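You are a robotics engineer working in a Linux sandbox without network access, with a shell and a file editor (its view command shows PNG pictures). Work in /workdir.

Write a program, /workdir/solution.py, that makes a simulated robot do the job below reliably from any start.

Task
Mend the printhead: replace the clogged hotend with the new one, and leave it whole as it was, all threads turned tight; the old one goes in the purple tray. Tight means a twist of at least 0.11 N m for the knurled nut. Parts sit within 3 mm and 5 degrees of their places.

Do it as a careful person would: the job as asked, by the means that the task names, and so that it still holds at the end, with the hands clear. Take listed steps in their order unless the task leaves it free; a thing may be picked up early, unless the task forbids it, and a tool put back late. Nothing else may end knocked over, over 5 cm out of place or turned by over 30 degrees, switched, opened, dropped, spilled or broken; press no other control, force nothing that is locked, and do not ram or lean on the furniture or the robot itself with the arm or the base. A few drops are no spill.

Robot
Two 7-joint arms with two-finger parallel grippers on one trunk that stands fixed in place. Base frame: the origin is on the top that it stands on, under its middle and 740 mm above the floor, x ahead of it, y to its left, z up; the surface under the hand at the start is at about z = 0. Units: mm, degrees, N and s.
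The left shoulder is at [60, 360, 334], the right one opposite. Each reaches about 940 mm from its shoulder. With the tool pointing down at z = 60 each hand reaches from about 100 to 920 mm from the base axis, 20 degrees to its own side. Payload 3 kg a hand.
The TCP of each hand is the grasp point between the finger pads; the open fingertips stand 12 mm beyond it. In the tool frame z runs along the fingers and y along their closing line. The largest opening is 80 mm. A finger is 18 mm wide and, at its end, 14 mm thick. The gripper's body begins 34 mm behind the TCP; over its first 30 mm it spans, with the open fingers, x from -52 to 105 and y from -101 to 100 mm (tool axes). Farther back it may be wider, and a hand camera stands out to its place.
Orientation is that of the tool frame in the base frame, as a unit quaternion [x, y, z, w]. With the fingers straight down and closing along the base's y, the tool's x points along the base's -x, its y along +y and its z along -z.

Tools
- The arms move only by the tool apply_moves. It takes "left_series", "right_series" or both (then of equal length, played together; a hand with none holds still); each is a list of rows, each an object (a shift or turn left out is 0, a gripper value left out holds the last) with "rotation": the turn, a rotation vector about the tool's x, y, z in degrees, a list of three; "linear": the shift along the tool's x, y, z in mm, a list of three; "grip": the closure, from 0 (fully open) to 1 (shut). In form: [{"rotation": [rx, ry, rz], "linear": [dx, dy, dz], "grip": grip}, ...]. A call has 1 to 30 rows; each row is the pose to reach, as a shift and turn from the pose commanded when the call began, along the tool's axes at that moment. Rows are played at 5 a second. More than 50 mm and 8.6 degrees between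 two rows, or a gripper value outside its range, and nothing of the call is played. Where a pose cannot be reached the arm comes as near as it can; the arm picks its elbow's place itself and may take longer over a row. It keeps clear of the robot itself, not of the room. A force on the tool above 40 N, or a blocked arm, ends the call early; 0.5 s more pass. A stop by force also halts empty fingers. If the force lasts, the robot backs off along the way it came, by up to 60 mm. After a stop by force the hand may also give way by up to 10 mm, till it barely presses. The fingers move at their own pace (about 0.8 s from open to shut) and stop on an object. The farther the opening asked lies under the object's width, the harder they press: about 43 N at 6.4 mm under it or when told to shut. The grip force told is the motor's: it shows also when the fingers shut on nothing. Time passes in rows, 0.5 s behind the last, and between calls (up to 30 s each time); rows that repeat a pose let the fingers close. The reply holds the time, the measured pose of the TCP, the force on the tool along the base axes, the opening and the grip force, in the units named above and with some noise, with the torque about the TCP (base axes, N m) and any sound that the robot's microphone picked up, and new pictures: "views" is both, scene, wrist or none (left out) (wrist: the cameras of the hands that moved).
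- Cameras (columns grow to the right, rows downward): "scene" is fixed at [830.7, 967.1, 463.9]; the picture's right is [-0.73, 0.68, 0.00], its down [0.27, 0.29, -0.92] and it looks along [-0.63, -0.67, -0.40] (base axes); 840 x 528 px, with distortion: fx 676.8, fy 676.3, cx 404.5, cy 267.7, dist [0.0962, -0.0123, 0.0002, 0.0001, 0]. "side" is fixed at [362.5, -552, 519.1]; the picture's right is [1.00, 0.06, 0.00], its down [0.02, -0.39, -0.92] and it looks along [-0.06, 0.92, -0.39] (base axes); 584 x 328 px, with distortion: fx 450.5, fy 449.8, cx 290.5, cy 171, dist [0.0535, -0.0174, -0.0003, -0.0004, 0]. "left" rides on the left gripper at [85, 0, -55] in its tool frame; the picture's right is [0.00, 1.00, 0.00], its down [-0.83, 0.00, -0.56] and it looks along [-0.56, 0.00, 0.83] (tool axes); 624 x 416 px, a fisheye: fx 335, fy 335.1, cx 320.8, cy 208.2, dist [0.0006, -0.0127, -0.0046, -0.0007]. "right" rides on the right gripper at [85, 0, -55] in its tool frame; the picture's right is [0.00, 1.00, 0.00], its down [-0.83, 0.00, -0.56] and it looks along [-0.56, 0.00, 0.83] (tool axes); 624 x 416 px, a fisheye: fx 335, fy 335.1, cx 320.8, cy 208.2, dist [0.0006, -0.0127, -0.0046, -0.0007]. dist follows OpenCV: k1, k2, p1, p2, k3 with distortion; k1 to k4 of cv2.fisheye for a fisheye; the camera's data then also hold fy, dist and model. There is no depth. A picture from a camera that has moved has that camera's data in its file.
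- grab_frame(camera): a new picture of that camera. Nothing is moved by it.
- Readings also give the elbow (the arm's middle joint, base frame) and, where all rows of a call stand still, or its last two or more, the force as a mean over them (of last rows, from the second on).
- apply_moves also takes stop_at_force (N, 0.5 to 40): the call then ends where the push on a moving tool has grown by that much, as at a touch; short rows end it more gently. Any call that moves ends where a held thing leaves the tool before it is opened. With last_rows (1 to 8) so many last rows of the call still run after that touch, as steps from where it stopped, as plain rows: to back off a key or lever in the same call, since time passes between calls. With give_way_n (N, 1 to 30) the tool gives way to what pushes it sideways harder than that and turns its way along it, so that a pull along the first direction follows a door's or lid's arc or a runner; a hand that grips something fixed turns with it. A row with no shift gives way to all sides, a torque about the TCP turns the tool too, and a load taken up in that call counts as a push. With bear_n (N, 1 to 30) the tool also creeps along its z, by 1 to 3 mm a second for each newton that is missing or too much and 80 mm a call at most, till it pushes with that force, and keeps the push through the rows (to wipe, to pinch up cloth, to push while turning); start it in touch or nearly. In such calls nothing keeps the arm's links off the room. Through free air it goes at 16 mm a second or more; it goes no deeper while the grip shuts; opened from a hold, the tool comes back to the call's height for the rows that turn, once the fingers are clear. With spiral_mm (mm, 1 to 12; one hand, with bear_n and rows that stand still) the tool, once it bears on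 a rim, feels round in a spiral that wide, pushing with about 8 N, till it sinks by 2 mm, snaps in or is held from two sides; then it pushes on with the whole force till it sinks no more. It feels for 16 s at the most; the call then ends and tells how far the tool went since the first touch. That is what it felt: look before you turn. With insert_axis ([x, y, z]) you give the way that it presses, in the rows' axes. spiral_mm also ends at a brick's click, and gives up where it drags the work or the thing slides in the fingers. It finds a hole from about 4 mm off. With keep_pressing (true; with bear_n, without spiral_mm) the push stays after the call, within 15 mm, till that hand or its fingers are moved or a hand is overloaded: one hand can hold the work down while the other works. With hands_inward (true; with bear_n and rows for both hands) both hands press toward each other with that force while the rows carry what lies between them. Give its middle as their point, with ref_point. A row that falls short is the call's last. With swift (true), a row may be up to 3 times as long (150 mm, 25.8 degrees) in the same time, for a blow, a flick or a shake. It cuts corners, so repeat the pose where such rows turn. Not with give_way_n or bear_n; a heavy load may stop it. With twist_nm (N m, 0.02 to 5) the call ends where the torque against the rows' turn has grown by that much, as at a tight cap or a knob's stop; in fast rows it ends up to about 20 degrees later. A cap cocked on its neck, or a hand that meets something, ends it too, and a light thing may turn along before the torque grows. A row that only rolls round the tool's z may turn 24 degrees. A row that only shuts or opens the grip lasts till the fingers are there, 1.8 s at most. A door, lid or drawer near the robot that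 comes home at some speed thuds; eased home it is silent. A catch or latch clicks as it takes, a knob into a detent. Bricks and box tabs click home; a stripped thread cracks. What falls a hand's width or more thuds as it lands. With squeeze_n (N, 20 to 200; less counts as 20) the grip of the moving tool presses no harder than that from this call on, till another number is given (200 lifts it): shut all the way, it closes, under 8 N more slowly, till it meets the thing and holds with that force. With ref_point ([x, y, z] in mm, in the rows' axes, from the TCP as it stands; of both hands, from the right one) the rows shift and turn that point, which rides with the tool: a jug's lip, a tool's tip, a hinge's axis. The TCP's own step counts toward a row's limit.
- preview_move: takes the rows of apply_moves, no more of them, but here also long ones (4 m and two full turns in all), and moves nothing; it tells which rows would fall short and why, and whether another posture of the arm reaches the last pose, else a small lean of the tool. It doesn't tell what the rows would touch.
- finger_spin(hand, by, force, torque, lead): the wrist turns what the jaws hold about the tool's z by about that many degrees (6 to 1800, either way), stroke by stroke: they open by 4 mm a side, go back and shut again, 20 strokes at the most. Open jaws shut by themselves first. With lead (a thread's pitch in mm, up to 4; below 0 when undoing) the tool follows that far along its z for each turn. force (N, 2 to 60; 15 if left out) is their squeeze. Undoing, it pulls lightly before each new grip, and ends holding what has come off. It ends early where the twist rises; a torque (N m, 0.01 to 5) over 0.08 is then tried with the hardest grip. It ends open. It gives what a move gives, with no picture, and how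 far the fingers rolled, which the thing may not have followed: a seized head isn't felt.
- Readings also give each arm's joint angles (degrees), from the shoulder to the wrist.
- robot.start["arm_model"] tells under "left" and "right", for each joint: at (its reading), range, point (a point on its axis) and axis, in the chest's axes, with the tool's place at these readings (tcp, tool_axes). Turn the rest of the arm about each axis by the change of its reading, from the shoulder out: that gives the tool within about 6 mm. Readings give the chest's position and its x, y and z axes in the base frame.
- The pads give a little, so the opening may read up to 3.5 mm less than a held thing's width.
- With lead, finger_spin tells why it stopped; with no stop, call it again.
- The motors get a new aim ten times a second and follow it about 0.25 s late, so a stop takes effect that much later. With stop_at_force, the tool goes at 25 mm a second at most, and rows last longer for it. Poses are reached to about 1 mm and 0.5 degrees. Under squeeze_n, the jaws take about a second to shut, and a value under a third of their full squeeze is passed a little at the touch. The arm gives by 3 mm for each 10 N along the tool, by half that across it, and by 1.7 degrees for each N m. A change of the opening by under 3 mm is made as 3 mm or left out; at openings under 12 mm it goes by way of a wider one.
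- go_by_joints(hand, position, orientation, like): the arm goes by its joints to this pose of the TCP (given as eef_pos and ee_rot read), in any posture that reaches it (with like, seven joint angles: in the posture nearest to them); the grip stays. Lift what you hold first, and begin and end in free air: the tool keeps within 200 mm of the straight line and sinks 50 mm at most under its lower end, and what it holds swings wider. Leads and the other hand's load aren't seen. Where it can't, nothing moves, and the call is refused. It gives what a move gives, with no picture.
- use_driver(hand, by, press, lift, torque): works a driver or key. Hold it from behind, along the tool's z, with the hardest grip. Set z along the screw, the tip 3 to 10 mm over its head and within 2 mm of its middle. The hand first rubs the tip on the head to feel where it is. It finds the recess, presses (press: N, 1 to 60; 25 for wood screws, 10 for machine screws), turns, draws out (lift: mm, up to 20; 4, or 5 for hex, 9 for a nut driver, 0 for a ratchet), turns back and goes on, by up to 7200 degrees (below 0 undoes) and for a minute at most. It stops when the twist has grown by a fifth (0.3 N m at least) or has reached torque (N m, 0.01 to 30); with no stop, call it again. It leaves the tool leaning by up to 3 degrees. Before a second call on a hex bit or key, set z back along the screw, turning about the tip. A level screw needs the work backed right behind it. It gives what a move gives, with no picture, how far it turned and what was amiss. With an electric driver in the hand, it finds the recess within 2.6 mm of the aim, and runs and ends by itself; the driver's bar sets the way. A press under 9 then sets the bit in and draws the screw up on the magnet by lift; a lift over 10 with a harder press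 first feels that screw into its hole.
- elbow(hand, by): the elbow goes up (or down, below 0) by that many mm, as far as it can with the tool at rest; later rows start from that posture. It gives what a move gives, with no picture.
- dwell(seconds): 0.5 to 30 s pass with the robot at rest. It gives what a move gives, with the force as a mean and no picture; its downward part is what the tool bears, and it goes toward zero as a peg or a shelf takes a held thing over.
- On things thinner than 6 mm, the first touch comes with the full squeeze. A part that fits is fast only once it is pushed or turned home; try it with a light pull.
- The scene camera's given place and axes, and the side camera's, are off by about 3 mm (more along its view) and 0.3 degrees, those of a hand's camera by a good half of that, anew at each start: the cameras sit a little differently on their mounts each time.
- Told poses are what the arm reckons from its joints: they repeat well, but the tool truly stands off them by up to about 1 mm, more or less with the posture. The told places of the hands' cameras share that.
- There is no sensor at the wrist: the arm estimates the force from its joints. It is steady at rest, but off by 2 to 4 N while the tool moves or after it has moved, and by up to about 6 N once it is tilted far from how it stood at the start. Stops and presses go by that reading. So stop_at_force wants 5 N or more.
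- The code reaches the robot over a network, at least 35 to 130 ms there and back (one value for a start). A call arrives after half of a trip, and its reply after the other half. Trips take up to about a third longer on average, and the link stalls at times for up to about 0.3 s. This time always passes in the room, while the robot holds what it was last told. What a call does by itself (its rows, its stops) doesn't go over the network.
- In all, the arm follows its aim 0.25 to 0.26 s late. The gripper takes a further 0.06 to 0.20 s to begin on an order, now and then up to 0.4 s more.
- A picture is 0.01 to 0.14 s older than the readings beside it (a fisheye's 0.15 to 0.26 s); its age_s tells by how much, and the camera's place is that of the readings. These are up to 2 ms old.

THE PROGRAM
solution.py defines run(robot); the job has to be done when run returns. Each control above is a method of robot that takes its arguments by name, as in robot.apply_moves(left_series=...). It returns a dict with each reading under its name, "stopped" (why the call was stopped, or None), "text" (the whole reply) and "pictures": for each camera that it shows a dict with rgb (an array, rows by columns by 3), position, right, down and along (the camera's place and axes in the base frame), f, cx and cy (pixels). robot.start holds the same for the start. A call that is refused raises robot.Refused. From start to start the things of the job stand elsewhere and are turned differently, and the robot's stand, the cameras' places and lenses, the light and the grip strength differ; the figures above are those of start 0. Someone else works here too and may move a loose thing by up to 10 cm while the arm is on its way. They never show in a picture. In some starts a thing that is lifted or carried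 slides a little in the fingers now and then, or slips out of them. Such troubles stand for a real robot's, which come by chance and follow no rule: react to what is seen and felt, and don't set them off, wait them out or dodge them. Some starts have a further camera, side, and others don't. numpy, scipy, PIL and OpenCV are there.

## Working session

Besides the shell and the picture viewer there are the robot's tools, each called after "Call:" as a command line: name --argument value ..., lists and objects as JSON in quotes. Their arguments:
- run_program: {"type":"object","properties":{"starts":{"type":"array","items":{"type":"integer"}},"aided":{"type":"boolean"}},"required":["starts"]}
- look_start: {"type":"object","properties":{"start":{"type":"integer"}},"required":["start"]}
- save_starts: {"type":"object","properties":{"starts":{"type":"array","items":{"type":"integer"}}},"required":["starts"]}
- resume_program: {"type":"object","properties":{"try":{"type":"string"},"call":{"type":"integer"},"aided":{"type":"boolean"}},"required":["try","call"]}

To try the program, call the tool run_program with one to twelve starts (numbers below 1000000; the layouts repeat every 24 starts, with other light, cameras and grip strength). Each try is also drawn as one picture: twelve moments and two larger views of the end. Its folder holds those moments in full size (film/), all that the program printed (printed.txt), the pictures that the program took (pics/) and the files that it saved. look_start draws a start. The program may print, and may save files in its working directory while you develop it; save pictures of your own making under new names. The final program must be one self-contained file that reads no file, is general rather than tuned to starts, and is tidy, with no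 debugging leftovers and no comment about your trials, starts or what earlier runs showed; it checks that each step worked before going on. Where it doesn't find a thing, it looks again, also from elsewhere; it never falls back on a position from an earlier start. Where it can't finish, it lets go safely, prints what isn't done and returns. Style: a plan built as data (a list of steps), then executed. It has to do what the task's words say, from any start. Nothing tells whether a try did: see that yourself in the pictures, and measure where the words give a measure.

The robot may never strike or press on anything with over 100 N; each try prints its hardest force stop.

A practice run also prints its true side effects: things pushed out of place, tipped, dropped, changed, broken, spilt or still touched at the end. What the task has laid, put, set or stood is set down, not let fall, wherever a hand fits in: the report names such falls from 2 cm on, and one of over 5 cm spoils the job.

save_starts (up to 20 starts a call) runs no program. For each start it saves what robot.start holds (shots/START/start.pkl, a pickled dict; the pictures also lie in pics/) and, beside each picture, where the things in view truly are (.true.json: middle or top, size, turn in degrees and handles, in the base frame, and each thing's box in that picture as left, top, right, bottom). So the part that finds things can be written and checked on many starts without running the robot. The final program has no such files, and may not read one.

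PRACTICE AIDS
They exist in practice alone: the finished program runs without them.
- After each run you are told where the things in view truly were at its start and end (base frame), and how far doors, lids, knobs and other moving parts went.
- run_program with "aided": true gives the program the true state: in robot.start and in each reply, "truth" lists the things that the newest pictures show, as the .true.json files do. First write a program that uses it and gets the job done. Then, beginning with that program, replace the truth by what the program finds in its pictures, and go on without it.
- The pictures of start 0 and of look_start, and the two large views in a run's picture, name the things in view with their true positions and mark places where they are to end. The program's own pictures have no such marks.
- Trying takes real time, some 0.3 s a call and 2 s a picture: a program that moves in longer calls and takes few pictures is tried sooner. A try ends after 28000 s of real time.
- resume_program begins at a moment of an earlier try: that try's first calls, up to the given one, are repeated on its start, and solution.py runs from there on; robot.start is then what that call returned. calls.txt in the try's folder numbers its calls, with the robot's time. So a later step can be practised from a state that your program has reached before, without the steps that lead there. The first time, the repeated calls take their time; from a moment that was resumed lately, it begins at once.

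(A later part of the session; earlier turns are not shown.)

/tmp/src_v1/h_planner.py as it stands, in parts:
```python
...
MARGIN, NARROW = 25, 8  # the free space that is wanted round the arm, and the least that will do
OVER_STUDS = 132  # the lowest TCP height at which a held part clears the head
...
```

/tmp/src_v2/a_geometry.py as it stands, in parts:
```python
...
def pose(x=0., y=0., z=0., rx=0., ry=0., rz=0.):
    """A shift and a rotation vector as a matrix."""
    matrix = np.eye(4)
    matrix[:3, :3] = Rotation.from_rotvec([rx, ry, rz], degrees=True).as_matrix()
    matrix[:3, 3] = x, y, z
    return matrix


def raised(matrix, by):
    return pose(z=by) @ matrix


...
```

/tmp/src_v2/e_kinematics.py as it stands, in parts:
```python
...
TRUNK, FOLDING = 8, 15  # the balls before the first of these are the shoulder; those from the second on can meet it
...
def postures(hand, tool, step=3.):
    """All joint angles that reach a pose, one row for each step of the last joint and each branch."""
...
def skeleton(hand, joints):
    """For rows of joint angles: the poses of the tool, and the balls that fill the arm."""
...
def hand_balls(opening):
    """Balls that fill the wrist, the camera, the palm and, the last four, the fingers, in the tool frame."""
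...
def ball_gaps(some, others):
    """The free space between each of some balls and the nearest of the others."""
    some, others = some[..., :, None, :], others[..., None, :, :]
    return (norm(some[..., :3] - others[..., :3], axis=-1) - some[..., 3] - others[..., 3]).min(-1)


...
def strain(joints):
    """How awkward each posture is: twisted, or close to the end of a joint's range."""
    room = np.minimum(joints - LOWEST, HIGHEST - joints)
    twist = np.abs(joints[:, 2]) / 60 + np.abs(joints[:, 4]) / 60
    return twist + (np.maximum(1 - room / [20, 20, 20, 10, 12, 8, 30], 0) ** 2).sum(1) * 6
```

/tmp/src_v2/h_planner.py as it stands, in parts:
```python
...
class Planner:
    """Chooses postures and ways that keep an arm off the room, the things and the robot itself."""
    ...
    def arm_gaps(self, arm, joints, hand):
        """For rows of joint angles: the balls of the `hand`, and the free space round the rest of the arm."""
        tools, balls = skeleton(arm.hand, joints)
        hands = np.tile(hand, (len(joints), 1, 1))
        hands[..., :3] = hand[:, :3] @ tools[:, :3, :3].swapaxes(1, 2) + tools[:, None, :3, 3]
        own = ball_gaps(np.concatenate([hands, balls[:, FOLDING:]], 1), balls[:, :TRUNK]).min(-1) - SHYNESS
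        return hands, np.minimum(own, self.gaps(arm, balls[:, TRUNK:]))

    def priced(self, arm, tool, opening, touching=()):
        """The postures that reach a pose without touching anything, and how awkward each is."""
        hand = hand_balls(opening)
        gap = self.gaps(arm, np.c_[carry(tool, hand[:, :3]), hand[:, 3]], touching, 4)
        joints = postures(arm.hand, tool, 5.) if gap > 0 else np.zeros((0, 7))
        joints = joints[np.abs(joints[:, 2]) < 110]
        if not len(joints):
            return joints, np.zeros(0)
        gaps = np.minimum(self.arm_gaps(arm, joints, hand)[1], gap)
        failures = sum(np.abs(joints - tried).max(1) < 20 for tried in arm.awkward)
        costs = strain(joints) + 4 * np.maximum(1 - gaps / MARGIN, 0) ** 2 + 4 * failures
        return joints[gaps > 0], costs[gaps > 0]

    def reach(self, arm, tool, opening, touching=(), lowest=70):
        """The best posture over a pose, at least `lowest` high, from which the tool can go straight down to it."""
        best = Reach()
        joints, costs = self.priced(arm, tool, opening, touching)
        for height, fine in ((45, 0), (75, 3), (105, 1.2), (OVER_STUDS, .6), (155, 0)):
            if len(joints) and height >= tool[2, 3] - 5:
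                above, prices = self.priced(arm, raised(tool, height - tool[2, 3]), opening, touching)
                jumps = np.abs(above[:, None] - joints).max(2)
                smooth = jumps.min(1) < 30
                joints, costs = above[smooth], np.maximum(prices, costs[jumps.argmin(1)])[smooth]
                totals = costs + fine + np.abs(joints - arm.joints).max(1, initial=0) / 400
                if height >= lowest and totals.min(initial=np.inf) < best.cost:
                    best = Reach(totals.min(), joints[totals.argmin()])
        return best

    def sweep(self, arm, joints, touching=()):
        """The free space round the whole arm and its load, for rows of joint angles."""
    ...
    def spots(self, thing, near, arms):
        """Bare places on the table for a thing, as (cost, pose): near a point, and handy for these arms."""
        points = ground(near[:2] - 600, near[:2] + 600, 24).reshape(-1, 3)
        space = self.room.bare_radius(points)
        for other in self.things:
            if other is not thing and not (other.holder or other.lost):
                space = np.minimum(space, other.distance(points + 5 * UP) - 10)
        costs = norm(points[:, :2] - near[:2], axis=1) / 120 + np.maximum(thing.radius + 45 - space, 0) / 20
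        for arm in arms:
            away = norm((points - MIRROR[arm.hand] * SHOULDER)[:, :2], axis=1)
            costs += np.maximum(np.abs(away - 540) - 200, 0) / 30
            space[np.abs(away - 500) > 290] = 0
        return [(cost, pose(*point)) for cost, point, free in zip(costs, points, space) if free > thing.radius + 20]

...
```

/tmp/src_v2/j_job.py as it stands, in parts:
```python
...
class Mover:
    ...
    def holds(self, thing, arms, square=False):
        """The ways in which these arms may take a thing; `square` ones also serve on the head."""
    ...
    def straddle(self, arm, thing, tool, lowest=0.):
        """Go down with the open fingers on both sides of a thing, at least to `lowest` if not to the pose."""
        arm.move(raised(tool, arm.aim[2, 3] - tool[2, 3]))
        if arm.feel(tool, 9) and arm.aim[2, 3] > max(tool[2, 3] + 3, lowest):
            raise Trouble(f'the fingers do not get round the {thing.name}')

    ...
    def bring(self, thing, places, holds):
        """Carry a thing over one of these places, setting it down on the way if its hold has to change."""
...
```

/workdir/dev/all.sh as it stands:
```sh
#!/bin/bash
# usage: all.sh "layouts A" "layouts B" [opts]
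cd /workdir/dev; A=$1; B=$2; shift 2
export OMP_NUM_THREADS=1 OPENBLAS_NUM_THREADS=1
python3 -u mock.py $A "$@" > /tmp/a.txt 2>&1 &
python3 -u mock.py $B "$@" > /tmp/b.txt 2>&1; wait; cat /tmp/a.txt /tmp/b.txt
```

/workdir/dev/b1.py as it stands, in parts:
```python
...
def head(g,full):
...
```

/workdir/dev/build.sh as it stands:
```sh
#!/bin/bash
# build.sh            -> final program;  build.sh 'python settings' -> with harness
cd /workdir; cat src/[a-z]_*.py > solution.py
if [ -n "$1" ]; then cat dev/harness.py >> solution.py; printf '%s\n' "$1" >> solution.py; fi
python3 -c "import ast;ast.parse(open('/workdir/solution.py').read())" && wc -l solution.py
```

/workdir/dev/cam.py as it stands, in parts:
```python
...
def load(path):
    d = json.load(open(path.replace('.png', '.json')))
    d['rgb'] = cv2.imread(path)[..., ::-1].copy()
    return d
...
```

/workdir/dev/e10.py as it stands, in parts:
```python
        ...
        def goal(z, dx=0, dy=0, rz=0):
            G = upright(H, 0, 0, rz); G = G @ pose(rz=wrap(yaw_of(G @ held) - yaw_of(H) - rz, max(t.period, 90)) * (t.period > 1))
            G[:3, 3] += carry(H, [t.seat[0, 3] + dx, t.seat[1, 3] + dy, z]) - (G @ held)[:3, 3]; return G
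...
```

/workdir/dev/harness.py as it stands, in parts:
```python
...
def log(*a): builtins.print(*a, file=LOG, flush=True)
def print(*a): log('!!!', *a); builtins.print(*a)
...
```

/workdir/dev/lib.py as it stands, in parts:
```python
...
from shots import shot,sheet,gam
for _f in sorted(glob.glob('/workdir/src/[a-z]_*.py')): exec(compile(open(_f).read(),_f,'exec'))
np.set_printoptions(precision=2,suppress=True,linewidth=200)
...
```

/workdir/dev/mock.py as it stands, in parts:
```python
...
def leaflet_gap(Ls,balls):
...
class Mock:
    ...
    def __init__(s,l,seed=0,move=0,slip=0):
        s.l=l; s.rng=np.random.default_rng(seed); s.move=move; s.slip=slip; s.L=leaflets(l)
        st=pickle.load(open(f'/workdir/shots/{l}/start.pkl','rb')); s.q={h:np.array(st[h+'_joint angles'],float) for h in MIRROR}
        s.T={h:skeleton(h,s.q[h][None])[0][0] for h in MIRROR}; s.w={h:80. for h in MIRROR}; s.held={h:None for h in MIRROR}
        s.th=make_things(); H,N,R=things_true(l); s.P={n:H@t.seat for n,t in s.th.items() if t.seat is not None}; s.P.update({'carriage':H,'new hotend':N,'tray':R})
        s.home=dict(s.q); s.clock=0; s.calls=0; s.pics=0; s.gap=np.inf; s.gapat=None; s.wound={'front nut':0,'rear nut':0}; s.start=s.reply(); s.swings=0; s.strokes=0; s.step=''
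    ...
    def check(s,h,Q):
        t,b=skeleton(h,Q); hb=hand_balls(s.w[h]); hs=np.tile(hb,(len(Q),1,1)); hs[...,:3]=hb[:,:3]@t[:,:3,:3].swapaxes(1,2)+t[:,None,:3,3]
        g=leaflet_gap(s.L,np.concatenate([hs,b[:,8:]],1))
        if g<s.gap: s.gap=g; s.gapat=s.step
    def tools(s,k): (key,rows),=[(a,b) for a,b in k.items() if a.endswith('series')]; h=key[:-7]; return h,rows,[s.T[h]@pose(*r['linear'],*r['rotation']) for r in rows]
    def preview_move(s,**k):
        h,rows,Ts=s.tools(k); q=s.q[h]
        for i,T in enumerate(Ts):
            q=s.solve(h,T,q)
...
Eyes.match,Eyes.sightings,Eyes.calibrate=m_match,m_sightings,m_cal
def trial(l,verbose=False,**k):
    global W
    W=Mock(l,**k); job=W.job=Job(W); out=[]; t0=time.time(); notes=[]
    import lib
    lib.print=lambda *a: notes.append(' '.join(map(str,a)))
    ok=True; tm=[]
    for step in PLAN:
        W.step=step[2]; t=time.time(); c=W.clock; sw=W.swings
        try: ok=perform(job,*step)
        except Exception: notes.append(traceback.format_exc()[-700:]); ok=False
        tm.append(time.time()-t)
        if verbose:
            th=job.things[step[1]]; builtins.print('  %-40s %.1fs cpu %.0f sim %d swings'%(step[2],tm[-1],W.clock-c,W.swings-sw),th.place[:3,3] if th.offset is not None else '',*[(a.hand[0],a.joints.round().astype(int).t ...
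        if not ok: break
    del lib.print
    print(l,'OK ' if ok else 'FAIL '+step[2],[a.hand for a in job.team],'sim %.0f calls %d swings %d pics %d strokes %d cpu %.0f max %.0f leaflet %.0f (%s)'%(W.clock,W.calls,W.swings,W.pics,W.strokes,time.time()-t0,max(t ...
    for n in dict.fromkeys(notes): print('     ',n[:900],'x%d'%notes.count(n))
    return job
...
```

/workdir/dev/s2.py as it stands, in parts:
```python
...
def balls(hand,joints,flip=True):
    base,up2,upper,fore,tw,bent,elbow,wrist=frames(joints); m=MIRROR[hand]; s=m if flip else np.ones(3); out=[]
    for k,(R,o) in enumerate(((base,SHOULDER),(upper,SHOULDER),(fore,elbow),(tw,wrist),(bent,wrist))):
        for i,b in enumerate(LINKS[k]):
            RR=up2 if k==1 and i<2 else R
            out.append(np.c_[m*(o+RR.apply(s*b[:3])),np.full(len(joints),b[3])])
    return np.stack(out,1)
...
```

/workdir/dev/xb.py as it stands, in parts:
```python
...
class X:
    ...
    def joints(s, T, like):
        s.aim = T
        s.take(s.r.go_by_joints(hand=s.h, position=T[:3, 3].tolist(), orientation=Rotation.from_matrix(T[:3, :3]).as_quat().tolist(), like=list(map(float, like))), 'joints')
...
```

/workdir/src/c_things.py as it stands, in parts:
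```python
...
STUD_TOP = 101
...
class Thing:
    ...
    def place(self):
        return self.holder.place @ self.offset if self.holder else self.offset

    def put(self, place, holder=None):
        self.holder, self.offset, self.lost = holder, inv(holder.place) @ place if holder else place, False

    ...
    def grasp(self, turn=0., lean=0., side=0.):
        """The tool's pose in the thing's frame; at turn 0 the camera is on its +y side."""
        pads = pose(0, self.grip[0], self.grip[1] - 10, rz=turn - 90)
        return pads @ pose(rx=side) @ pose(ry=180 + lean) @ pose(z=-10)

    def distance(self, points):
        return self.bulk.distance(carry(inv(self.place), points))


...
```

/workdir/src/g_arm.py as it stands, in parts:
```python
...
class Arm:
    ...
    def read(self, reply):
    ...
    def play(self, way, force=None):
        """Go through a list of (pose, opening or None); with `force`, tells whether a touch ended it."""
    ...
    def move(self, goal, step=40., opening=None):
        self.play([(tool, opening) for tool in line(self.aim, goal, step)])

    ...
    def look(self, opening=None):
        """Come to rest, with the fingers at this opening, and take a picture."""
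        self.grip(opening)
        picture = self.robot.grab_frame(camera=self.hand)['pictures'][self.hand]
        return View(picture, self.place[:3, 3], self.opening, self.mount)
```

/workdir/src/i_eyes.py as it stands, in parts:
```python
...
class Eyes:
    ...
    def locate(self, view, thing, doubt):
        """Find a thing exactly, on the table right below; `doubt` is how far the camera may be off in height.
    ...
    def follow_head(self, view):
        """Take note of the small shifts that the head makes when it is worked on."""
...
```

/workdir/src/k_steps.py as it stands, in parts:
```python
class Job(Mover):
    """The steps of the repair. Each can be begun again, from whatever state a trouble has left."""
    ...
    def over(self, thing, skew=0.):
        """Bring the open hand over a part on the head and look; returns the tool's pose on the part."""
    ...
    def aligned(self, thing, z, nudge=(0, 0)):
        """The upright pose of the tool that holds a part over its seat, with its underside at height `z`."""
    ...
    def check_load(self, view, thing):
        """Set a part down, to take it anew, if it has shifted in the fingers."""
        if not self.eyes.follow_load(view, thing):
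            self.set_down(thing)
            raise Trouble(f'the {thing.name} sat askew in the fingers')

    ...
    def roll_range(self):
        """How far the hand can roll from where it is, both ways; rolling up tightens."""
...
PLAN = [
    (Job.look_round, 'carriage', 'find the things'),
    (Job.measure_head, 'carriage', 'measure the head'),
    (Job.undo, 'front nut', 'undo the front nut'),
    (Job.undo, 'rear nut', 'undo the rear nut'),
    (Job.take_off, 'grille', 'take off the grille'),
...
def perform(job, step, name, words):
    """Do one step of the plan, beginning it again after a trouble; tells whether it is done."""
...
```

View /tmp/m.png

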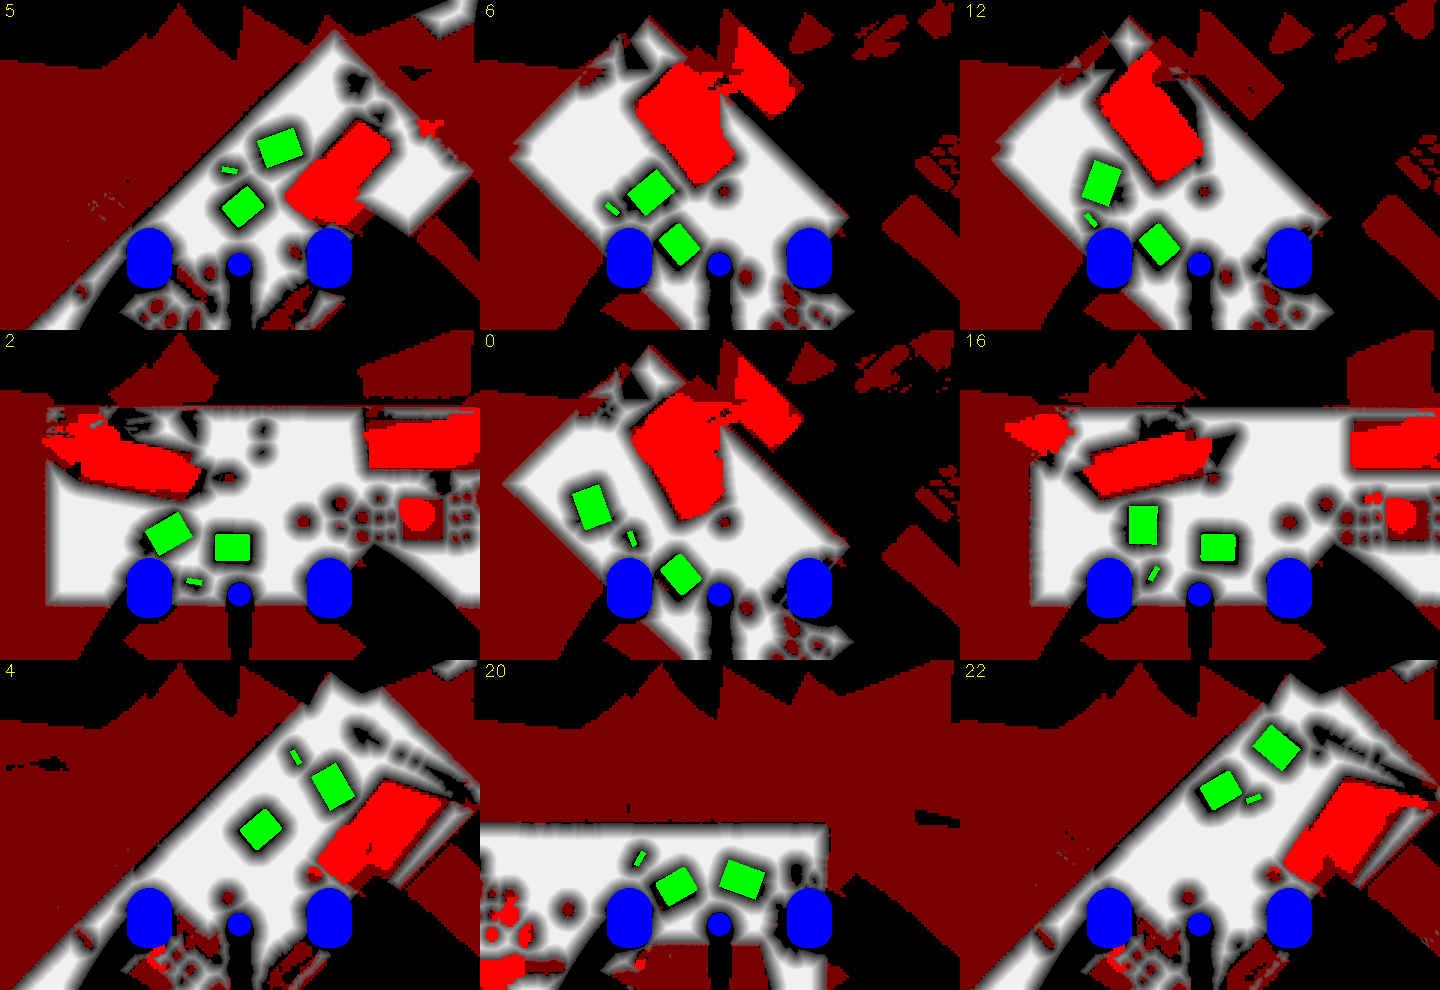

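```bash
cd /workdir/dev; python3 - <<'E'
p='mock.py'; s=open(p).read()
s=s.replace("""        if g<s.gap: s.gap=g; s.gapat=s.step
""","""        if g<s.gap: s.gap=g; s.gapat=s.step
        if g<10 and '-v' in sys.argv:
            B=np.concatenate([hs,b[:,8:]],1); G=np.array([[leaflet_gap(s.L,x[None]) for x in r] for r in B]); i,j=np.unravel_index(G.argmin(),G.shape)
            builtins.print('      leaflet %.0f'%g,h,len(Q),i,'ball',j,B[i,j].round(),'room %.0f'%(s.job.planner.room.distance(B[i,j,:3][None])[0]-B[i,j,3]),Q[i].round(),[f.name for f in traceback.extract_stack()[-7:-2]])
""")
s=s.replace("""def trial(l,""","""_route=Planner.route
def m_route(self,arm,goal):
    t=time.time(); way=_route(self,arm,goal)
    if '-v' in sys.argv and (way is None or len(way)>3 or time.time()-t>2): builtins.print('      route %.1fs'%(time.time()-t),arm.hand,way and len(way),arm.joints.round(),goal.round(),skeleton(arm.hand,np.array([arm.joints,goal]))[0][:,:3,3].round().tolist(),self.sweep(arm,np.array([arm.joints,goal])).round(),arm.load and arm.load.name)
    return way
Planner.route=m_route
def trial(l,""")
open(p,'w').write(s)
E
cd ..; sed -i 's|costs = norm(points\[:, :2\] - near\[:2\], axis=1) / 120 + np.maximum(thing.radius + 45 - space, 0) / 20|costs = norm(points[:, :2] - near[:2], axis=1) / 150 + np.maximum(thing.radius + 35 - space, 0) / 20\n        costs += np.maximum(160 - points[:, 0], 0) / 40|' src/h_planner.py; timeout 570 dev/all.sh "12 7" "6" -v 2>&1 | cut -c1-260 | grep -v "^  \(put on\|turn\|find\|take the\)"
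```

```text
      route 0.1s right 4 [39. 17.  4. 83. -1. 80. 43.] [-140.   13.    0.   73.   -0.   93.    0.] [[545.0, 74.0, 420.0], [-415.0, -759.0, 520.0]] [126. 130.] None
      route 0.0s left 4 [ 50.   7.   0.  93.  -0. 119.   0.] [-140.   13.    0.   73.   -0.   93.    0.] [[349.0, 15.0, 430.0], [-415.0, 759.0, 520.0]] [130. 130.] None
      route 0.0s right 4 [ 55.   7.   0.  93.   0. 119.   0.] [-140.   13.    0.   73.   -0.   93.    0.] [[318.0, 9.0, 430.0], [-415.0, -759.0, 520.0]] [135. 331.] None
      route 0.2s left 5 [-140.   13.    0.   73.   -0.   93.    0.] [-108.  -13.   89.  155. -152.  -28.  -64.] [[-415.0, 759.0, 520.0], [302.0, 400.0, 132.0]] [325.  21.] None
      route 0.0s left 4 [  71.   13.  -89.  154. -152.  -28.  -29.] [-140.   13.    0.   73.   -0.   93.    0.] [[304.0, 400.0, 132.0], [-415.0, 759.0, 520.0]] [ 16. 325.] None
      route 0.2s right 5 [-140.   13.    0.   73.   -0.   93.    0.] [ 60.  66.  28.  44. -27.  74. -84.] [[-415.0, -759.0, 520.0], [304.0, 400.0, 155.0]] [331.  17.] None
  measure the head                         7.2s cpu 74 sim 31 swings [303.93 399.62   0.  ] ('r', [60, 66, 28, 44, -27, 74, 96])
      route 0.8s right 5 [  54.   61.   36.   59.  -33.   70. -174.] [  75.   29.   -3.  105.    2.   46. -144.] [[279.0, 386.0, 155.0], [256.0, 255.0, 155.0]] [22. 47.] front nut
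  undo the front nut                       7.9s cpu 71 sim 7 swings [256.12 254.88   0.  ] ('r', [75, 40, -3, 104, 4, 36, -145])
      route 0.2s right 5 [  76.   29.   -4.  105.    2.   46. -144.] [-140.   13.    0.   73.   -0.   93.    0.] [[256.0, 255.0, 155.0], [-415.0, -759.0, 520.0]] [ 47. 331.] None
      route 0.1s left 5 [-140.   13.    0.   73.   -0.   93.    0.] [  54.   14.  -74.  149. -153.  -30. -149.] [[-415.0, 759.0, 520.0], [329.0, 413.0, 132.0]] [325.  16.] None
  undo the rear nut                        7.9s cpu 83 sim 12 swings [399.9  543.58   0.  ] ('l', [-26, 13, -2, 157, 3, 10, -76])
      route 0.2s right 5 [-140.   13.    0.   73.   -0.   93.    0.] [ 60.  66.  28.  44. -27.  74. -84.] [[-415.0, -759.0, 520.0], [304.0, 400.0, 155.0]] [331.  17.] None
  take off the grille                      4.3s cpu 33 sim 9 swings [231.88  87.81   0.  ] ('r', [59, 22, 8, 140, -10, 19, -88])
  take off the fan                         1.8s cpu 27 sim 5 swings [232.03 183.49   0.  ] ('r', [81, 31, -8, 122, 9, 27, -142])
  take off the shroud                      3.8s cpu 29 sim 5 swings [184.05 -32.67   0.  ] ('r', [72, 10, -2, 163, 3, 7, -97])
  take off the cooling duct                6.1s cpu 30 sim 6 swings [ 423.92 -104.1     0.  ] ('r', [50, 17, -13, 147, 13, 17, -183])
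  take off the neck clamp                  5.7s cpu 27 sim 4 swings [543.64 -80.47   0.  ] ('r', [30, 28, 0, 125, 0, 27, -89])
  put the clogged hotend in the purple tray 5.3s cpu 28 sim 5 swings [ 80.8  166.23   3.5 ] ('r', [18, 61, 69, 125, -75, 58, 3])
      route 0.8s right 4 [ 11.  55.  81. 127. -65.  63.  -1.] [-140.   13.    0.   73.   -0.   93.    0.] [[81.0, 166.0, 155.0], [-415.0, -759.0, 520.0]] [ 38. 331.] None
      route 0.5s left 4 [ -20.    7.  -40.  164. -153.  -28.  -54.] [ 34.  18.  27. 132.   5.  18. -94.] [[180.0, 441.0, 105.0], [328.0, -149.0, 155.0]] [ 9. 64.] new hotend
      route 0.3s left 4 [ 28.  19.  32. 132.  -1.  18. -90.] [-140.   13.    0.   73.   -0.   93.    0.] [[328.0, -149.0, 155.0], [-415.0, 759.0, 520.0]] [ 64. 325.] None
      route 0.1s right 4 [-140.   13.    0.   73.   -0.   93.    0.] [  41.  -15.   -3.  167.   -2.   28. -174.] [[-415.0, -759.0, 520.0], [328.0, -153.0, 155.0]] [331.  87.] None
  put in the new hotend                    24.0s cpu 79 sim 23 swings [304.17 399.76  34.  ] ('r', [60, 69, 29, 44, -28, 72, -84])
      route 0.2s right 5 [ 60.  66.  28.  44. -27.  74. -84.] [-140.   13.    0.   73.   -0.   93.    0.] [[304.0, 400.0, 155.0], [-415.0, -759.0, 520.0]] [ 17. 331.] None
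      route 0.0s left 4 [  45.   10.  -62.  148. -162.  -29. -151.] [-140.   13.    0.   73.   -0.   93.    0.] [[329.0, 413.0, 132.0], [-415.0, 759.0, 520.0]] [ 16. 325.] None
      route 0.2s right 5 [-140.   13.    0.   73.   -0.   93.    0.] [ 75.  29.  -3. 105.   2.  46. -24.] [[-415.0, -759.0, 520.0], [256.0, 255.0, 155.0]] [331.  53.] None
      route 0.3s right 6 [ 58.  58.  28.  59. -25.  68.  81.] [-140.   13.    0.   73.   -0.   93.    0.] [[279.0, 386.0, 155.0], [-415.0, -759.0, 520.0]] [ 16. 331.] None
12 OK  ['left', 'right'] sim 898 calls 493 swings 173 pics 60 strokes 43 cpu 101 max 24 leaflet 11 (put on the neck clamp)
      route 0.0s right 4 [40. 28.  3. 67. -2. 85. 43.] [-140.   13.    0.   73.   -0.   93.    0.] [[578.0, 109.0, 420.0], [-415.0, -759.0, 520.0]] [126. 130.] None
      route 0.0s left 4 [ 50.   7.   0.  93.  -0. 119.   0.] [-140.   13.    0.   73.   -0.   93.    0.] [[349.0, 15.0, 430.0], [-415.0, 759.0, 520.0]] [130. 130.] None
      route 0.0s right 4 [ 55.   7.   0.  93.   0. 119.   0.] [-140.   13.    0.   73.   -0.   93.    0.] [[318.0, 9.0, 430.0], [-415.0, -759.0, 520.0]] [135. 331.] None
      route 0.0s left 4 [-140.   13.    0.   73.   -0.   93.    0.] [-77. -48.  75. 165.  63.  53.  61.] [[-415.0, 759.0, 520.0], [368.0, 448.0, 155.0]] [325.  42.] None
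  measure the head                         3.3s cpu 28 sim 11 swings [364.64 448.57   0.  ] ('l', [-78, -50, 75, 165, 65, 55, 31])
  undo the front nut                       6.4s cpu 65 sim 2 swings [388.54 592.53   0.  ] ('l', [-32, 15, -2, 154, 3, 11, 68])
  undo the rear nut                        5.0s cpu 65 sim 2 swings [508.88 520.69   0.  ] ('l', [-17, 21, -3, 141, 3, 18, 69])
  take off the grille                      3.3s cpu 21 sim 2 swings [484.64 616.51   0.  ] ('l', [-39, 23, 7, 137, -8, 20, 95])
  take off the fan                         3.4s cpu 22 sim 2 swings [388.65 688.32   0.  ] ('l', [-45, 20, 0, 143, 0, 17, 76])
      preview short left [-61. -29.  56. 168.  42.  37.  76.] [364.71 448.64 155.  ] -> [364.71 448.64  73.  ] [364.71 448.64  73.  ] ['take_off', 'pull_off', 'over', 'approach', 'reachable']
      preview short left [-61. -29.  56. 168.  42.  37.  76.] [364.71 448.64 155.  ] -> [364.71 448.64  73.  ] [364.71 448.64  73.  ] ['take_off', 'pull_off', 'over', 'approach', 'reachable']
      route 3.4s left 2 [-61. -29.  56. 168.  42.  37.  76.] [  98.   65. -100.  164.   74.   69.   56.] [[365.0, 449.0, 155.0], [365.0, 449.0, 155.0]] [40. 40.] None
      route 1.6s left 4 [  99.   60. -101.  164.   71.   64.   57.] [-53. -14.   6. 166.   3.  28.  71.] [[365.0, 448.0, 155.0], [293.0, 616.0, 155.0]] [37. 93.] shroud
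  take off the shroud                      10.0s cpu 33 sim 7 swings [292.53 616.37   0.  ] ('l', [-56, 10, 6, 164, -9, 6, 79])
      route 2.1s left 4 [-55. -14.   9. 166.   4.  28.  70.] [ 94.  70. -99. 165.  76.  73.  51.] [[293.0, 616.0, 155.0], [353.0, 468.0, 155.0]] [105.  40.] None
  take off the cooling duct                8.6s cpu 31 sim 7 swings [604.32 544.3    0.  ] ('l', [-16, 30, -3, 121, 3, 29, 55])
  take off the neck clamp                  5.4s cpu 29 sim 6 swings [532.81 448.58   0.  ] ('l', [-16, 20, 5, 140, -5, 20, 69])
      route 1.5s left 5 [-16.   6.   6. 141.  -1.  33.  66.] [  99.   60. -101.  164.   71.   64.   61.] [[533.0, 448.0, 155.0], [365.0, 448.0, 155.0]] [22. 40.] None
      route 4.0s left 5 [ 101.   56. -102.  165.   69.   60.   62.] [  66.  -14.    1.  165.    0.   28. -169.] [[365.0, 448.0, 155.0], [197.0, 40.0, 155.0]] [24. 69.] old hotend
      route 0.3s left 5 [  66.  -14.    1.  165.    1.   28. -169.] [-140.   13.    0.   73.   -0.   93.    0.] [[197.0, 40.0, 155.0], [-415.0, 759.0, 520.0]] [ 69. 325.] None
      route 0.3s right 5 [-140.   13.    0.   73.   -0.   93.    0.] [ 59.  -2.  12. 152.   1.  30. -54.] [[-415.0, -759.0, 520.0], [197.0, 41.0, 155.0]] [331.  56.] None
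  put the clogged hotend in the purple tray 19.4s cpu 75 sim 22 swings [ 81.19 165.85   3.5 ] ('r', [26, 47, 59, 126, -63, 45, -1])
      route 0.3s right 4 [62. 56. 12. 67. 43. 73. 81.] [ 23.  11.  -1. 136.  27.  80.  36.] [[186.0, 378.0, 155.0], [348.0, -153.0, 155.0]] [-9. 14.] new hotend
      route 0.2s right 4 [ 23.  11.  -2. 136.  27.  80.  36.] [-140.   13.    0.   73.   -0.   93.    0.] [[348.0, -153.0, 155.0], [-415.0, -759.0, 520.0]] [ 14. 331.] None
      route 0.2s left 5 [-140.   13.    0.   73.   -0.   93.    0.] [ 64.  20.  -3. 120.   2.  40.  36.] [[-415.0, 759.0, 520.0], [341.0, -151.0, 155.0]] [325.  34.] None
      route 7.3s left 5 [ 65.  20.  -4. 120.   2.  40.  36.] [  98.   66. -100.  164.   74.   69.   56.] [[341.0, -152.0, 155.0], [365.0, 448.0, 155.0]] [35. 30.] new hotend
  put in the new hotend                    28.4s cpu 69 sim 20 swings [364.72 448.13  34.  ] ('l', [96, 59, -93, 164, 77, 61, 55])
      route 2.0s left 4 [  99.   60. -101.  164.   71.   64.   57.] [-15.   6.   4. 141.  -1.  33.  66.] [[365.0, 448.0, 155.0], [533.0, 449.0, 155.0]] [39. 22.] None
      route 2.3s left 5 [-17.   6.   6. 141.  -1.  33.  66.] [ 106.   46. -105.  165.   62.   52.   66.] [[533.0, 449.0, 155.0], [375.0, 431.0, 155.0]] [22. 33.] clamp
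      route 0.9s left 4 [-15.  19.  -4. 122.   2.  39.  56.] [ 94.  70. -99. 165.  76.  73.  51.] [[605.0, 548.0, 155.0], [353.0, 468.0, 155.0]] [70. 34.] duct
      route 1.5s left 5 [ 100.   60. -101.  164.   71.   64.   58.] [-45.   4.  -0. 144.   0.  32.  76.] [[364.0, 448.0, 155.0], [389.0, 688.0, 155.0]] [ 40. 111.] None
      route 0.9s left 4 [-40.   8.   9. 138.  -2.  34.  91.] [  98.   65. -100.  164.   74.   69.   56.] [[485.0, 617.0, 155.0], [365.0, 448.0, 155.0]] [134.  37.] grille
7 OK  ['left'] sim 842 calls 468 swings 143 pics 57 strokes 42 cpu 126 max 28 leaflet 26 (put in the new hotend)
      Trying to take off the shroud: the left hand does not get down to the shroud x2
      route 0.0s right 4 [35. 25.  3. 71. -1. 84. 38.] [-140.   13.    0.   73.   -0.   93.    0.] [[605.0, 58.0, 420.0], [-415.0, -759.0, 520.0]] [126. 130.] None
      route 0.0s left 4 [ 50.   7.   0.  93.  -0. 119.   0.] [-140.   13.    0.   73.   -0.   93.    0.] [[349.0, 15.0, 430.0], [-415.0, 759.0, 520.0]] [130. 130.] None
  measure the head                         3.6s cpu 19 sim 5 swings [274.25 293.11   0.  ] ('r', [71, 36, 0, 94, 0, 50, -29])
  undo the front nut                       5.5s cpu 77 sim 2 swings [225.86 101.08   0.  ] ('r', [64, 23, 5, 138, -6, 19, -140])
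  undo the rear nut                        5.8s cpu 66 sim 2 swings [250.32 149.32   0.  ] ('r', [68, 28, 2, 127, -2, 24, -123])
  take off the grille                      3.2s cpu 21 sim 2 swings [178.29   5.01   0.  ] ('r', [72, 13, 0, 158, 0, 10, -104])
  take off the fan                         2.4s cpu 21 sim 2 swings [418.08 340.96   0.  ] ('r', [64, 68, -3, 51, 3, 61, -24])
  take off the shroud                      5.7s cpu 25 sim 4 swings [ 322.16 -114.8     0.  ] ('r', [62, 11, -14, 161, 20, 8, -57])
      route 0.5s right 4 [ 76.  38.  -3.  90.   3.  52. -59.] [  52.    4.  -23.  145.    3.   32. -104.] [[259.0, 310.0, 155.0], [464.0, -137.0, 155.0]] [26. 20.] duct
      leaflet 8 right 1 0 ball 23 [363. -80. 244.  55.] room 15 [  50.   24.  -17.  142.   24.   16. -120.] ['put_aside', 'set_down', 'lower', 'feel', 'play']
      leaflet 7 right 1 0 ball 23 [364. -79. 242.  55.] room 13 [  50.   24.  -17.  142.   25.   16. -120.] ['put_aside', 'set_down', 'lower', 'feel', 'play']
      leaflet 5 right 1 0 ball 23 [365. -78. 240.  55.] room 12 [  51.   25.  -17.  142.   26.   16. -121.] ['put_aside', 'set_down', 'lower', 'feel', 'play']
      leaflet 3 right 1 0 ball 23 [365. -77. 238.  55.] room 10 [  51.   25.  -17.  141.   27.   16. -122.] ['put_aside', 'set_down', 'lower', 'feel', 'play']
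      leaflet 2 right 1 0 ball 23 [366. -75. 236.  55.] room 9 [  51.   26.  -17.  141.   28.   16. -123.] ['put_aside', 'set_down', 'lower', 'feel', 'play']
      leaflet 0 right 1 0 ball 23 [367. -74. 234.  55.] room 8 [  52.   26.  -18.  141.   29.   16. -123.] ['put_aside', 'set_down', 'lower', 'feel', 'play']
      leaflet -1 right 1 0 ball 23 [368. -73. 232.  55.] room 6 [  52.   26.  -18.  141.   30.   16. -124.] ['put_aside', 'set_down', 'lower', 'feel', 'play']
      leaflet -2 right 1 0 ball 23 [368. -72. 230.  55.] room 5 [  52.   27.  -18.  141.   31.   16. -125.] ['put_aside', 'set_down', 'lower', 'feel', 'play']
      leaflet -3 right 1 0 ball 23 [369. -71. 230.  55.] room 4 [  53.   27.  -18.  141.   31.   16. -125.] ['put_aside', 'set_down', 'let_go', 'grip', 'play']
      leaflet 7 right 1 0 ball 23 [364. -78. 268.  55.] room 14 [  58.   21.  -25.  143.   26.   20. -121.] ['take_off', 'put_aside', 'set_down', 'move', 'play']
      leaflet 8 right 1 0 ball 23 [364. -79. 268.  55.] room 14 [  58.   21.  -25.  143.   26.   20. -121.] ['put_aside', 'set_down', 'look', 'grip', 'play']
  take off the cooling duct                4.8s cpu 30 sim 7 swings [ 466.28 -139.25    0.  ] ('r', [58, 21, -25, 143, 26, 20, -121])
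      route 0.5s right 4 [  62.    4.  -32.  145.    4.   32. -105.] [ 67.  34.   4.  97.  -3.  49. -59.] [[464.0, -137.0, 155.0], [287.0, 278.0, 155.0]] [20. 40.] None
  take off the neck clamp                  4.8s cpu 29 sim 7 swings [ 370.1  -210.79    0.  ] ('r', [31, 7, -5, 165, 4, 8, -108])
  put the clogged hotend in the purple tray 4.5s cpu 28 sim 5 swings [ 80.82 165.91   3.5 ] ('r', [21, 54, 65, 126, -70, 52, 1])
      route 1.1s right 5 [ 13.  48.  77. 127. -59.  57.  -4.] [-140.   13.    0.   73.   -0.   93.    0.] [[81.0, 166.0, 155.0], [-415.0, -759.0, 520.0]] [ 38. 331.] None
      route 0.5s left 5 [ -50.    7.   -2.  161. -150.  -26.  -36.] [ 76.  10.  -3. 133. -17.  49.  86.] [[227.0, 436.0, 105.0], [225.0, -93.0, 155.0]] [38. 79.] new hotend
      route 0.3s left 5 [ 75.  10.  -2. 133. -17.  49.  86.] [-140.   13.    0.   73.   -0.   93.    0.] [[225.0, -93.0, 155.0], [-415.0, 759.0, 520.0]] [ 79. 325.] None
      route 0.4s right 5 [-140.   13.    0.   73.   -0.   93.    0.] [ 56. -20.   3. 171.   2.  29.  56.] [[-415.0, -759.0, 520.0], [226.0, -91.0, 155.0]] [331.  92.] None
  put in the new hotend                    25.3s cpu 79 sim 25 swings [274.43 292.86  34.  ] ('r', [71, 38, 0, 94, 0, 47, -59])
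      route 0.8s right 4 [ 67.  34.   4.  97.  -3.  49. -59.] [  51.    4.  -22.  145.    3.   32. -104.] [[287.0, 278.0, 155.0], [464.0, -137.0, 155.0]] [40. 21.] None
      leaflet 9 right 1 0 ball 23 [363. -81. 248.  55.] room 15 [  50.   23.  -17.  142.   23.   17. -119.] ['bring', 'pick', 'straddle', 'feel', 'play']
      leaflet 7 right 1 0 ball 23 [364. -80. 243.  55.] room 14 [  50.   24.  -17.  142.   25.   16. -120.] ['bring', 'pick', 'straddle', 'feel', 'play']
      leaflet 5 right 1 0 ball 23 [365. -78. 239.  55.] room 12 [  50.   25.  -17.  142.   26.   16. -121.] ['bring', 'pick', 'straddle', 'feel', 'play']
      leaflet 3 right 1 0 ball 23 [366. -77. 237.  55.] room 10 [  51.   25.  -17.  141.   27.   16. -122.] ['bring', 'pick', 'straddle', 'feel', 'play']
      leaflet 2 right 1 0 ball 23 [366. -75. 235.  55.] room 9 [  51.   26.  -17.  141.   28.   16. -123.] ['bring', 'pick', 'straddle', 'feel', 'play']
      leaflet 0 right 1 0 ball 23 [367. -74. 233.  55.] room 8 [  51.   26.  -17.  141.   29.   16. -123.] ['bring', 'pick', 'straddle', 'feel', 'play']
      leaflet -1 right 1 0 ball 23 [368. -73. 231.  55.] room 6 [  51.   27.  -17.  141.   30.   16. -124.] ['bring', 'pick', 'straddle', 'feel', 'play']
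      leaflet -2 right 1 0 ball 23 [369. -72. 229.  55.] room 5 [  52.   27.  -17.  141.   31.   15. -125.] ['bring', 'pick', 'straddle', 'feel', 'play']
      leaflet -4 right 1 0 ball 23 [369. -71. 227.  55.] room 4 [  52.   27.  -17.  140.   31.   15. -125.] ['bring', 'pick', 'straddle', 'feel', 'play']
      leaflet -5 right 1 0 ball 23 [370. -70. 225.  55.] room 2 [  52.   28.  -18.  140.   32.   15. -126.] ['bring', 'pick', 'straddle', 'feel', 'play']
      leaflet -6 right 1 0 ball 23 [370. -69. 225.  55.] room 1 [  53.   28.  -18.  140.   33.   15. -126.] ['bring', 'pick', 'close_on', 'grip', 'play']
      leaflet -0 right 1 0 ball 23 [368. -73. 247.  55.] room 6 [  56.   24.  -22.  142.   30.   18. -124.] ['thread_on', 'bring', 'pick', 'rise', 'play']
      leaflet 7 right 1 0 ball 23 [365. -78. 270.  55.] room 14 [  59.   21.  -26.  143.   26.   21. -121.] ['thread_on', 'bring', 'pick', 'rise', 'play']
      route 0.6s right 4 [  62.    4.  -33.  145.    4.   32. -105.] [ 76.  38.  -3.  90.   3.  52. -59.] [[464.0, -137.0, 155.0], [259.0, 310.0, 155.0]] [20. 26.] duct
      route 0.2s right 5 [ 82.  35.  -9.  96.   6.  50. -37.] [-140.   13.    0.   73.   -0.   93.    0.] [[246.0, 295.0, 155.0], [-415.0, -759.0, 520.0]] [ 25. 331.] None
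6 OK  ['right'] sim 789 calls 446 swings 108 pics 55 strokes 68 cpu 92 max 25 leaflet -6 (put on the cooling duct)
```

```bash
cd /workdir/dev; cat > w2.py <<'E'
from mock import *
import mock
for l in map(int,sys.argv[1:]):
    mock.W=W=Mock(l); job=W.job=Job(W); perform(job,*PLAN[0]); job.head.put(W.P['carriage']); P=job.planner
    for name in ('shroud','rear nut'):
      t=job.things[name]
      for arm in job.arms:
        for turn in (0,180):
          for z in (0,OVER_STUDS-(t.place@t.grasp())[2,3]):
            tool=raised(t.place@t.grasp(turn),z); J=postures(arm.hand,tool,3.); J=J[np.abs(J[:,2])<110]
            if not len(J): continue
            hand=hand_balls(t.width+12); tools,balls=skeleton(arm.hand,J); hands,g=P.arm_gaps(arm,J,hand)
            own=ball_gaps(np.concatenate([hands,balls[:,FOLDING:]],1),balls[:,:TRUNK]).min(-1)-SHYNESS
            c=strain(J)+4*np.maximum(1-g/MARGIN,0)**2+99*(g<0); k=c.argmin(); p=(np.abs(J[:,[2,4]]).sum(1)).argmin()
            print(l,name,arm.hand,turn,int(tool[2,3]),'best',J[k].round().astype(int),'%.1f g%.0f'%(c[k],g[k]),'plain',J[p].round().astype(int),'%.1f own %.0f g %.0f'%(strain(J)[p],own[p],g[p]))
      break
E
python3 w2.py 7 0 3 18 19
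```

```text
7 shroud left 0 73 best [ 73  16 -73 165  58  19  64] 2.3 g75 plain [-26   2   9 170  -2   8 106] 4.2 own 90 g 90
7 shroud left 0 132 best [-80 -42  80 165  65  46  61] 2.5 g70 plain [-14 -14  -3 171  -2  23 106] 5.0 own 99 g 99
7 shroud left 180 73 best [  73   16  -73  165   58   19 -116] 2.3 g75 plain [-26   2   9 170  -2   8 -74] 2.3 own 90 g 90
7 shroud left 180 132 best [ -80  -42   80  165   65   46 -119] 2.5 g70 plain [-14 -14  -3 171  -2  23 -74] 3.1 own 99 g 99
0 shroud left 0 73 best [-54  20  33 143 151 -23  25] 3.1 g162 plain [  -7    0  -21  172    1    8 -188] 4.9 own 83 g 83
0 shroud left 0 132 best [  17  -25  -58  171  -44   31 -158] 4.3 g23 plain [ -29  -16    1  173    1   23 -188] 5.7 own 86 g 86
0 shroud left 180 73 best [ 69  25 -78 166  71  26 -56] 2.6 g70 plain [ -7   0 -21 172   1   8  -8] 4.3 own 83 g 83
0 shroud left 180 132 best [-92 -57  83 167  75  60 -56] 3.0 g64 plain [-29 -16   1 173   1  23  -8] 5.2 own 86 g 86
3 shroud left 0 73 best [  -8   17  -34  148 -151  -20  -86] 3.1 g123 plain [-106   -7   85  174   46   10   97] 8.2 own 26 g 26
3 shroud left 0 132 best [-94 -66  83 171  79  68  79] 5.5 g41 plain [-81 -35  65 174  57  38  91] 7.6 own 35 g 35
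3 shroud left 180 73 best [ -82   23   60  153  126  -25 -170] 3.1 g113 plain [-106   -7   85  174   46   10  -83] 7.8 own 26 g 26
3 shroud left 180 132 best [ -94  -66   83  171   79   68 -101] 5.5 g41 plain [-81 -35  65 174  57  38 -89] 7.6 own 35 g 35
18 shroud left 0 73 best [  16   17  -34  148 -151  -20 -125] 3.1 g100 plain [-80  -7  85 174  46  10  58] 7.9 own 25 g 25
18 shroud left 0 132 best [-66 -53  78 172  72  55  43] 6.1 g35 plain [-56 -35  64 174  57  38  52] 7.7 own 34 g 34
18 shroud left 180 73 best [  16   17  -34  148 -151  -20   55] 3.1 g100 plain [ -80   -7   85  174   46   10 -122] 7.9 own 25 g 25
18 shroud left 180 132 best [ -66  -53   78  172   72   55 -137] 6.1 g35 plain [ -56  -35   64  174   57   38 -128] 7.7 own 34 g 34
19 shroud left 0 73 best [-54  16  35 150 151 -19  -2] 3.1 g126 plain [  42  -12  -88  174  -60   13 -176] 8.0 own -40 g -40
19 shroud left 0 132 best [-96  13  77 150 153 -29  -5] 5.7 g85 plain [  27  -57  -78  173  -74   59 -170] 7.8 own -45 g -45
19 shroud left 180 73 best [  22   23  -63  155 -124  -24   79] 3.1 g62 plain [ 42 -12 -88 174 -60  13   4] 8.0 own -40 g -40
19 shroud left 180 132 best [ -96   13   77  150  153  -29 -185] 5.9 g85 plain [ 27 -57 -78 173 -74  59  10] 7.8 own -45 g -45
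```

```bash
cd /workdir; python3 - <<'E'
def sub(f,a,b):
    p='/workdir/src/'+f; s=open(p).read(); assert s.count(a)==1,(f,a,s.count(a)); open(p,'w').write(s.replace(a,b))
sub('h_planner.py','''        """The postures that reach a pose without touching anything, and how awkward each is."""''','''        """The postures that reach a pose, and how awkward each is; infinitely so if it touches something."""''')
sub('h_planner.py','''        costs = strain(joints) + 4 * np.maximum(1 - gaps / MARGIN, 0) ** 2 + 4 * failures
        return joints[gaps > 0], costs[gaps > 0]
''','''        costs = strain(joints) + 5 * np.maximum(1 - gaps / (MARGIN + 5), 0) ** 2 + 4 * failures
        return joints, np.where(gaps > 0, costs, np.inf)
''')
sub('h_planner.py','''            if len(joints) and height >= tool[2, 3] - 5:''','''            if np.isfinite(costs).any() and height >= tool[2, 3] - 5:''')
sub('h_planner.py','''                jumps = np.abs(above[:, None] - joints).max(2)
                smooth = jumps.min(1) < 30
''','''                jumps = norm(above[:, None] - joints, axis=2)
                smooth = jumps.min(1) < 40
''')
E
cat > dev/x2.py <<'E'
STOP = 2
def EXTRA(job):
    def probe(job, t):
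        tool = job.over(t)
        if not t.period:
            job.straddle(job.worker, t, tool); a, b = job.roll_range(); log('   ROLL', a, b); arm = job.worker; axis = arm.aim
            arm.play([(axis @ pose(rz=x), None) for x in np.r_[np.linspace(0, a, 12), np.linspace(a, b, 16)]])
    def fetch(job, t):
        job.bring(t, [job.head.place @ t.seat], job.holds(t, job.team, True)); arm = job.worker = t.holder
        arm.move(job.aligned(t, STUD_TOP + 18), 10); view = arm.look(); job.check_load(view, t); job.eyes.follow_head(view)
    def dump(job, t):
        places = [job.tray.place @ pose(z=4, rz=turn) for turn in range(0, 360, 30)]
        job.bring(t, places, job.holds(t, job.arms, True)); job.eyes.locate(t.holder.look(), job.tray, t.holder.doubt)
    steps = [(probe, n) for n in ('front nut', 'rear nut', 'fan', 'duct', 'clamp', 'old hotend')] + [(fetch, 'new hotend'), (dump, 'new hotend'), (Job.put_aside, 'new hotend'), (fetch, 'new hotend'), (Job.put_aside, 'new hotend')]
    for f, n in steps:
        log('==== extra', f.__name__, n, 'after call', SPY.n, 'clock', SPY.last['clock'])
        if not perform(job, f, n, f.__name__ + ' ' + n): print('FAILED', f.__name__, n)
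E
dev/build.sh "$(cat dev/x2.py)"; rm -rf /tmp/mk; mkdir -p /tmp/mk; cat > dev/bg.sh <<'E'
#!/bin/bash
# background mock on all layouts, one core
cd /workdir/dev; export OMP_NUM_THREADS=1 OPENBLAS_NUM_THREADS=1
out=$1; shift
nohup nice -n 15 python3 -u mock.py "$@" -v > /tmp/mk/$out.txt 2>&1 &
E
chmod +x dev/bg.sh; dev/bg.sh all
```

```text
1742 solution.py
```

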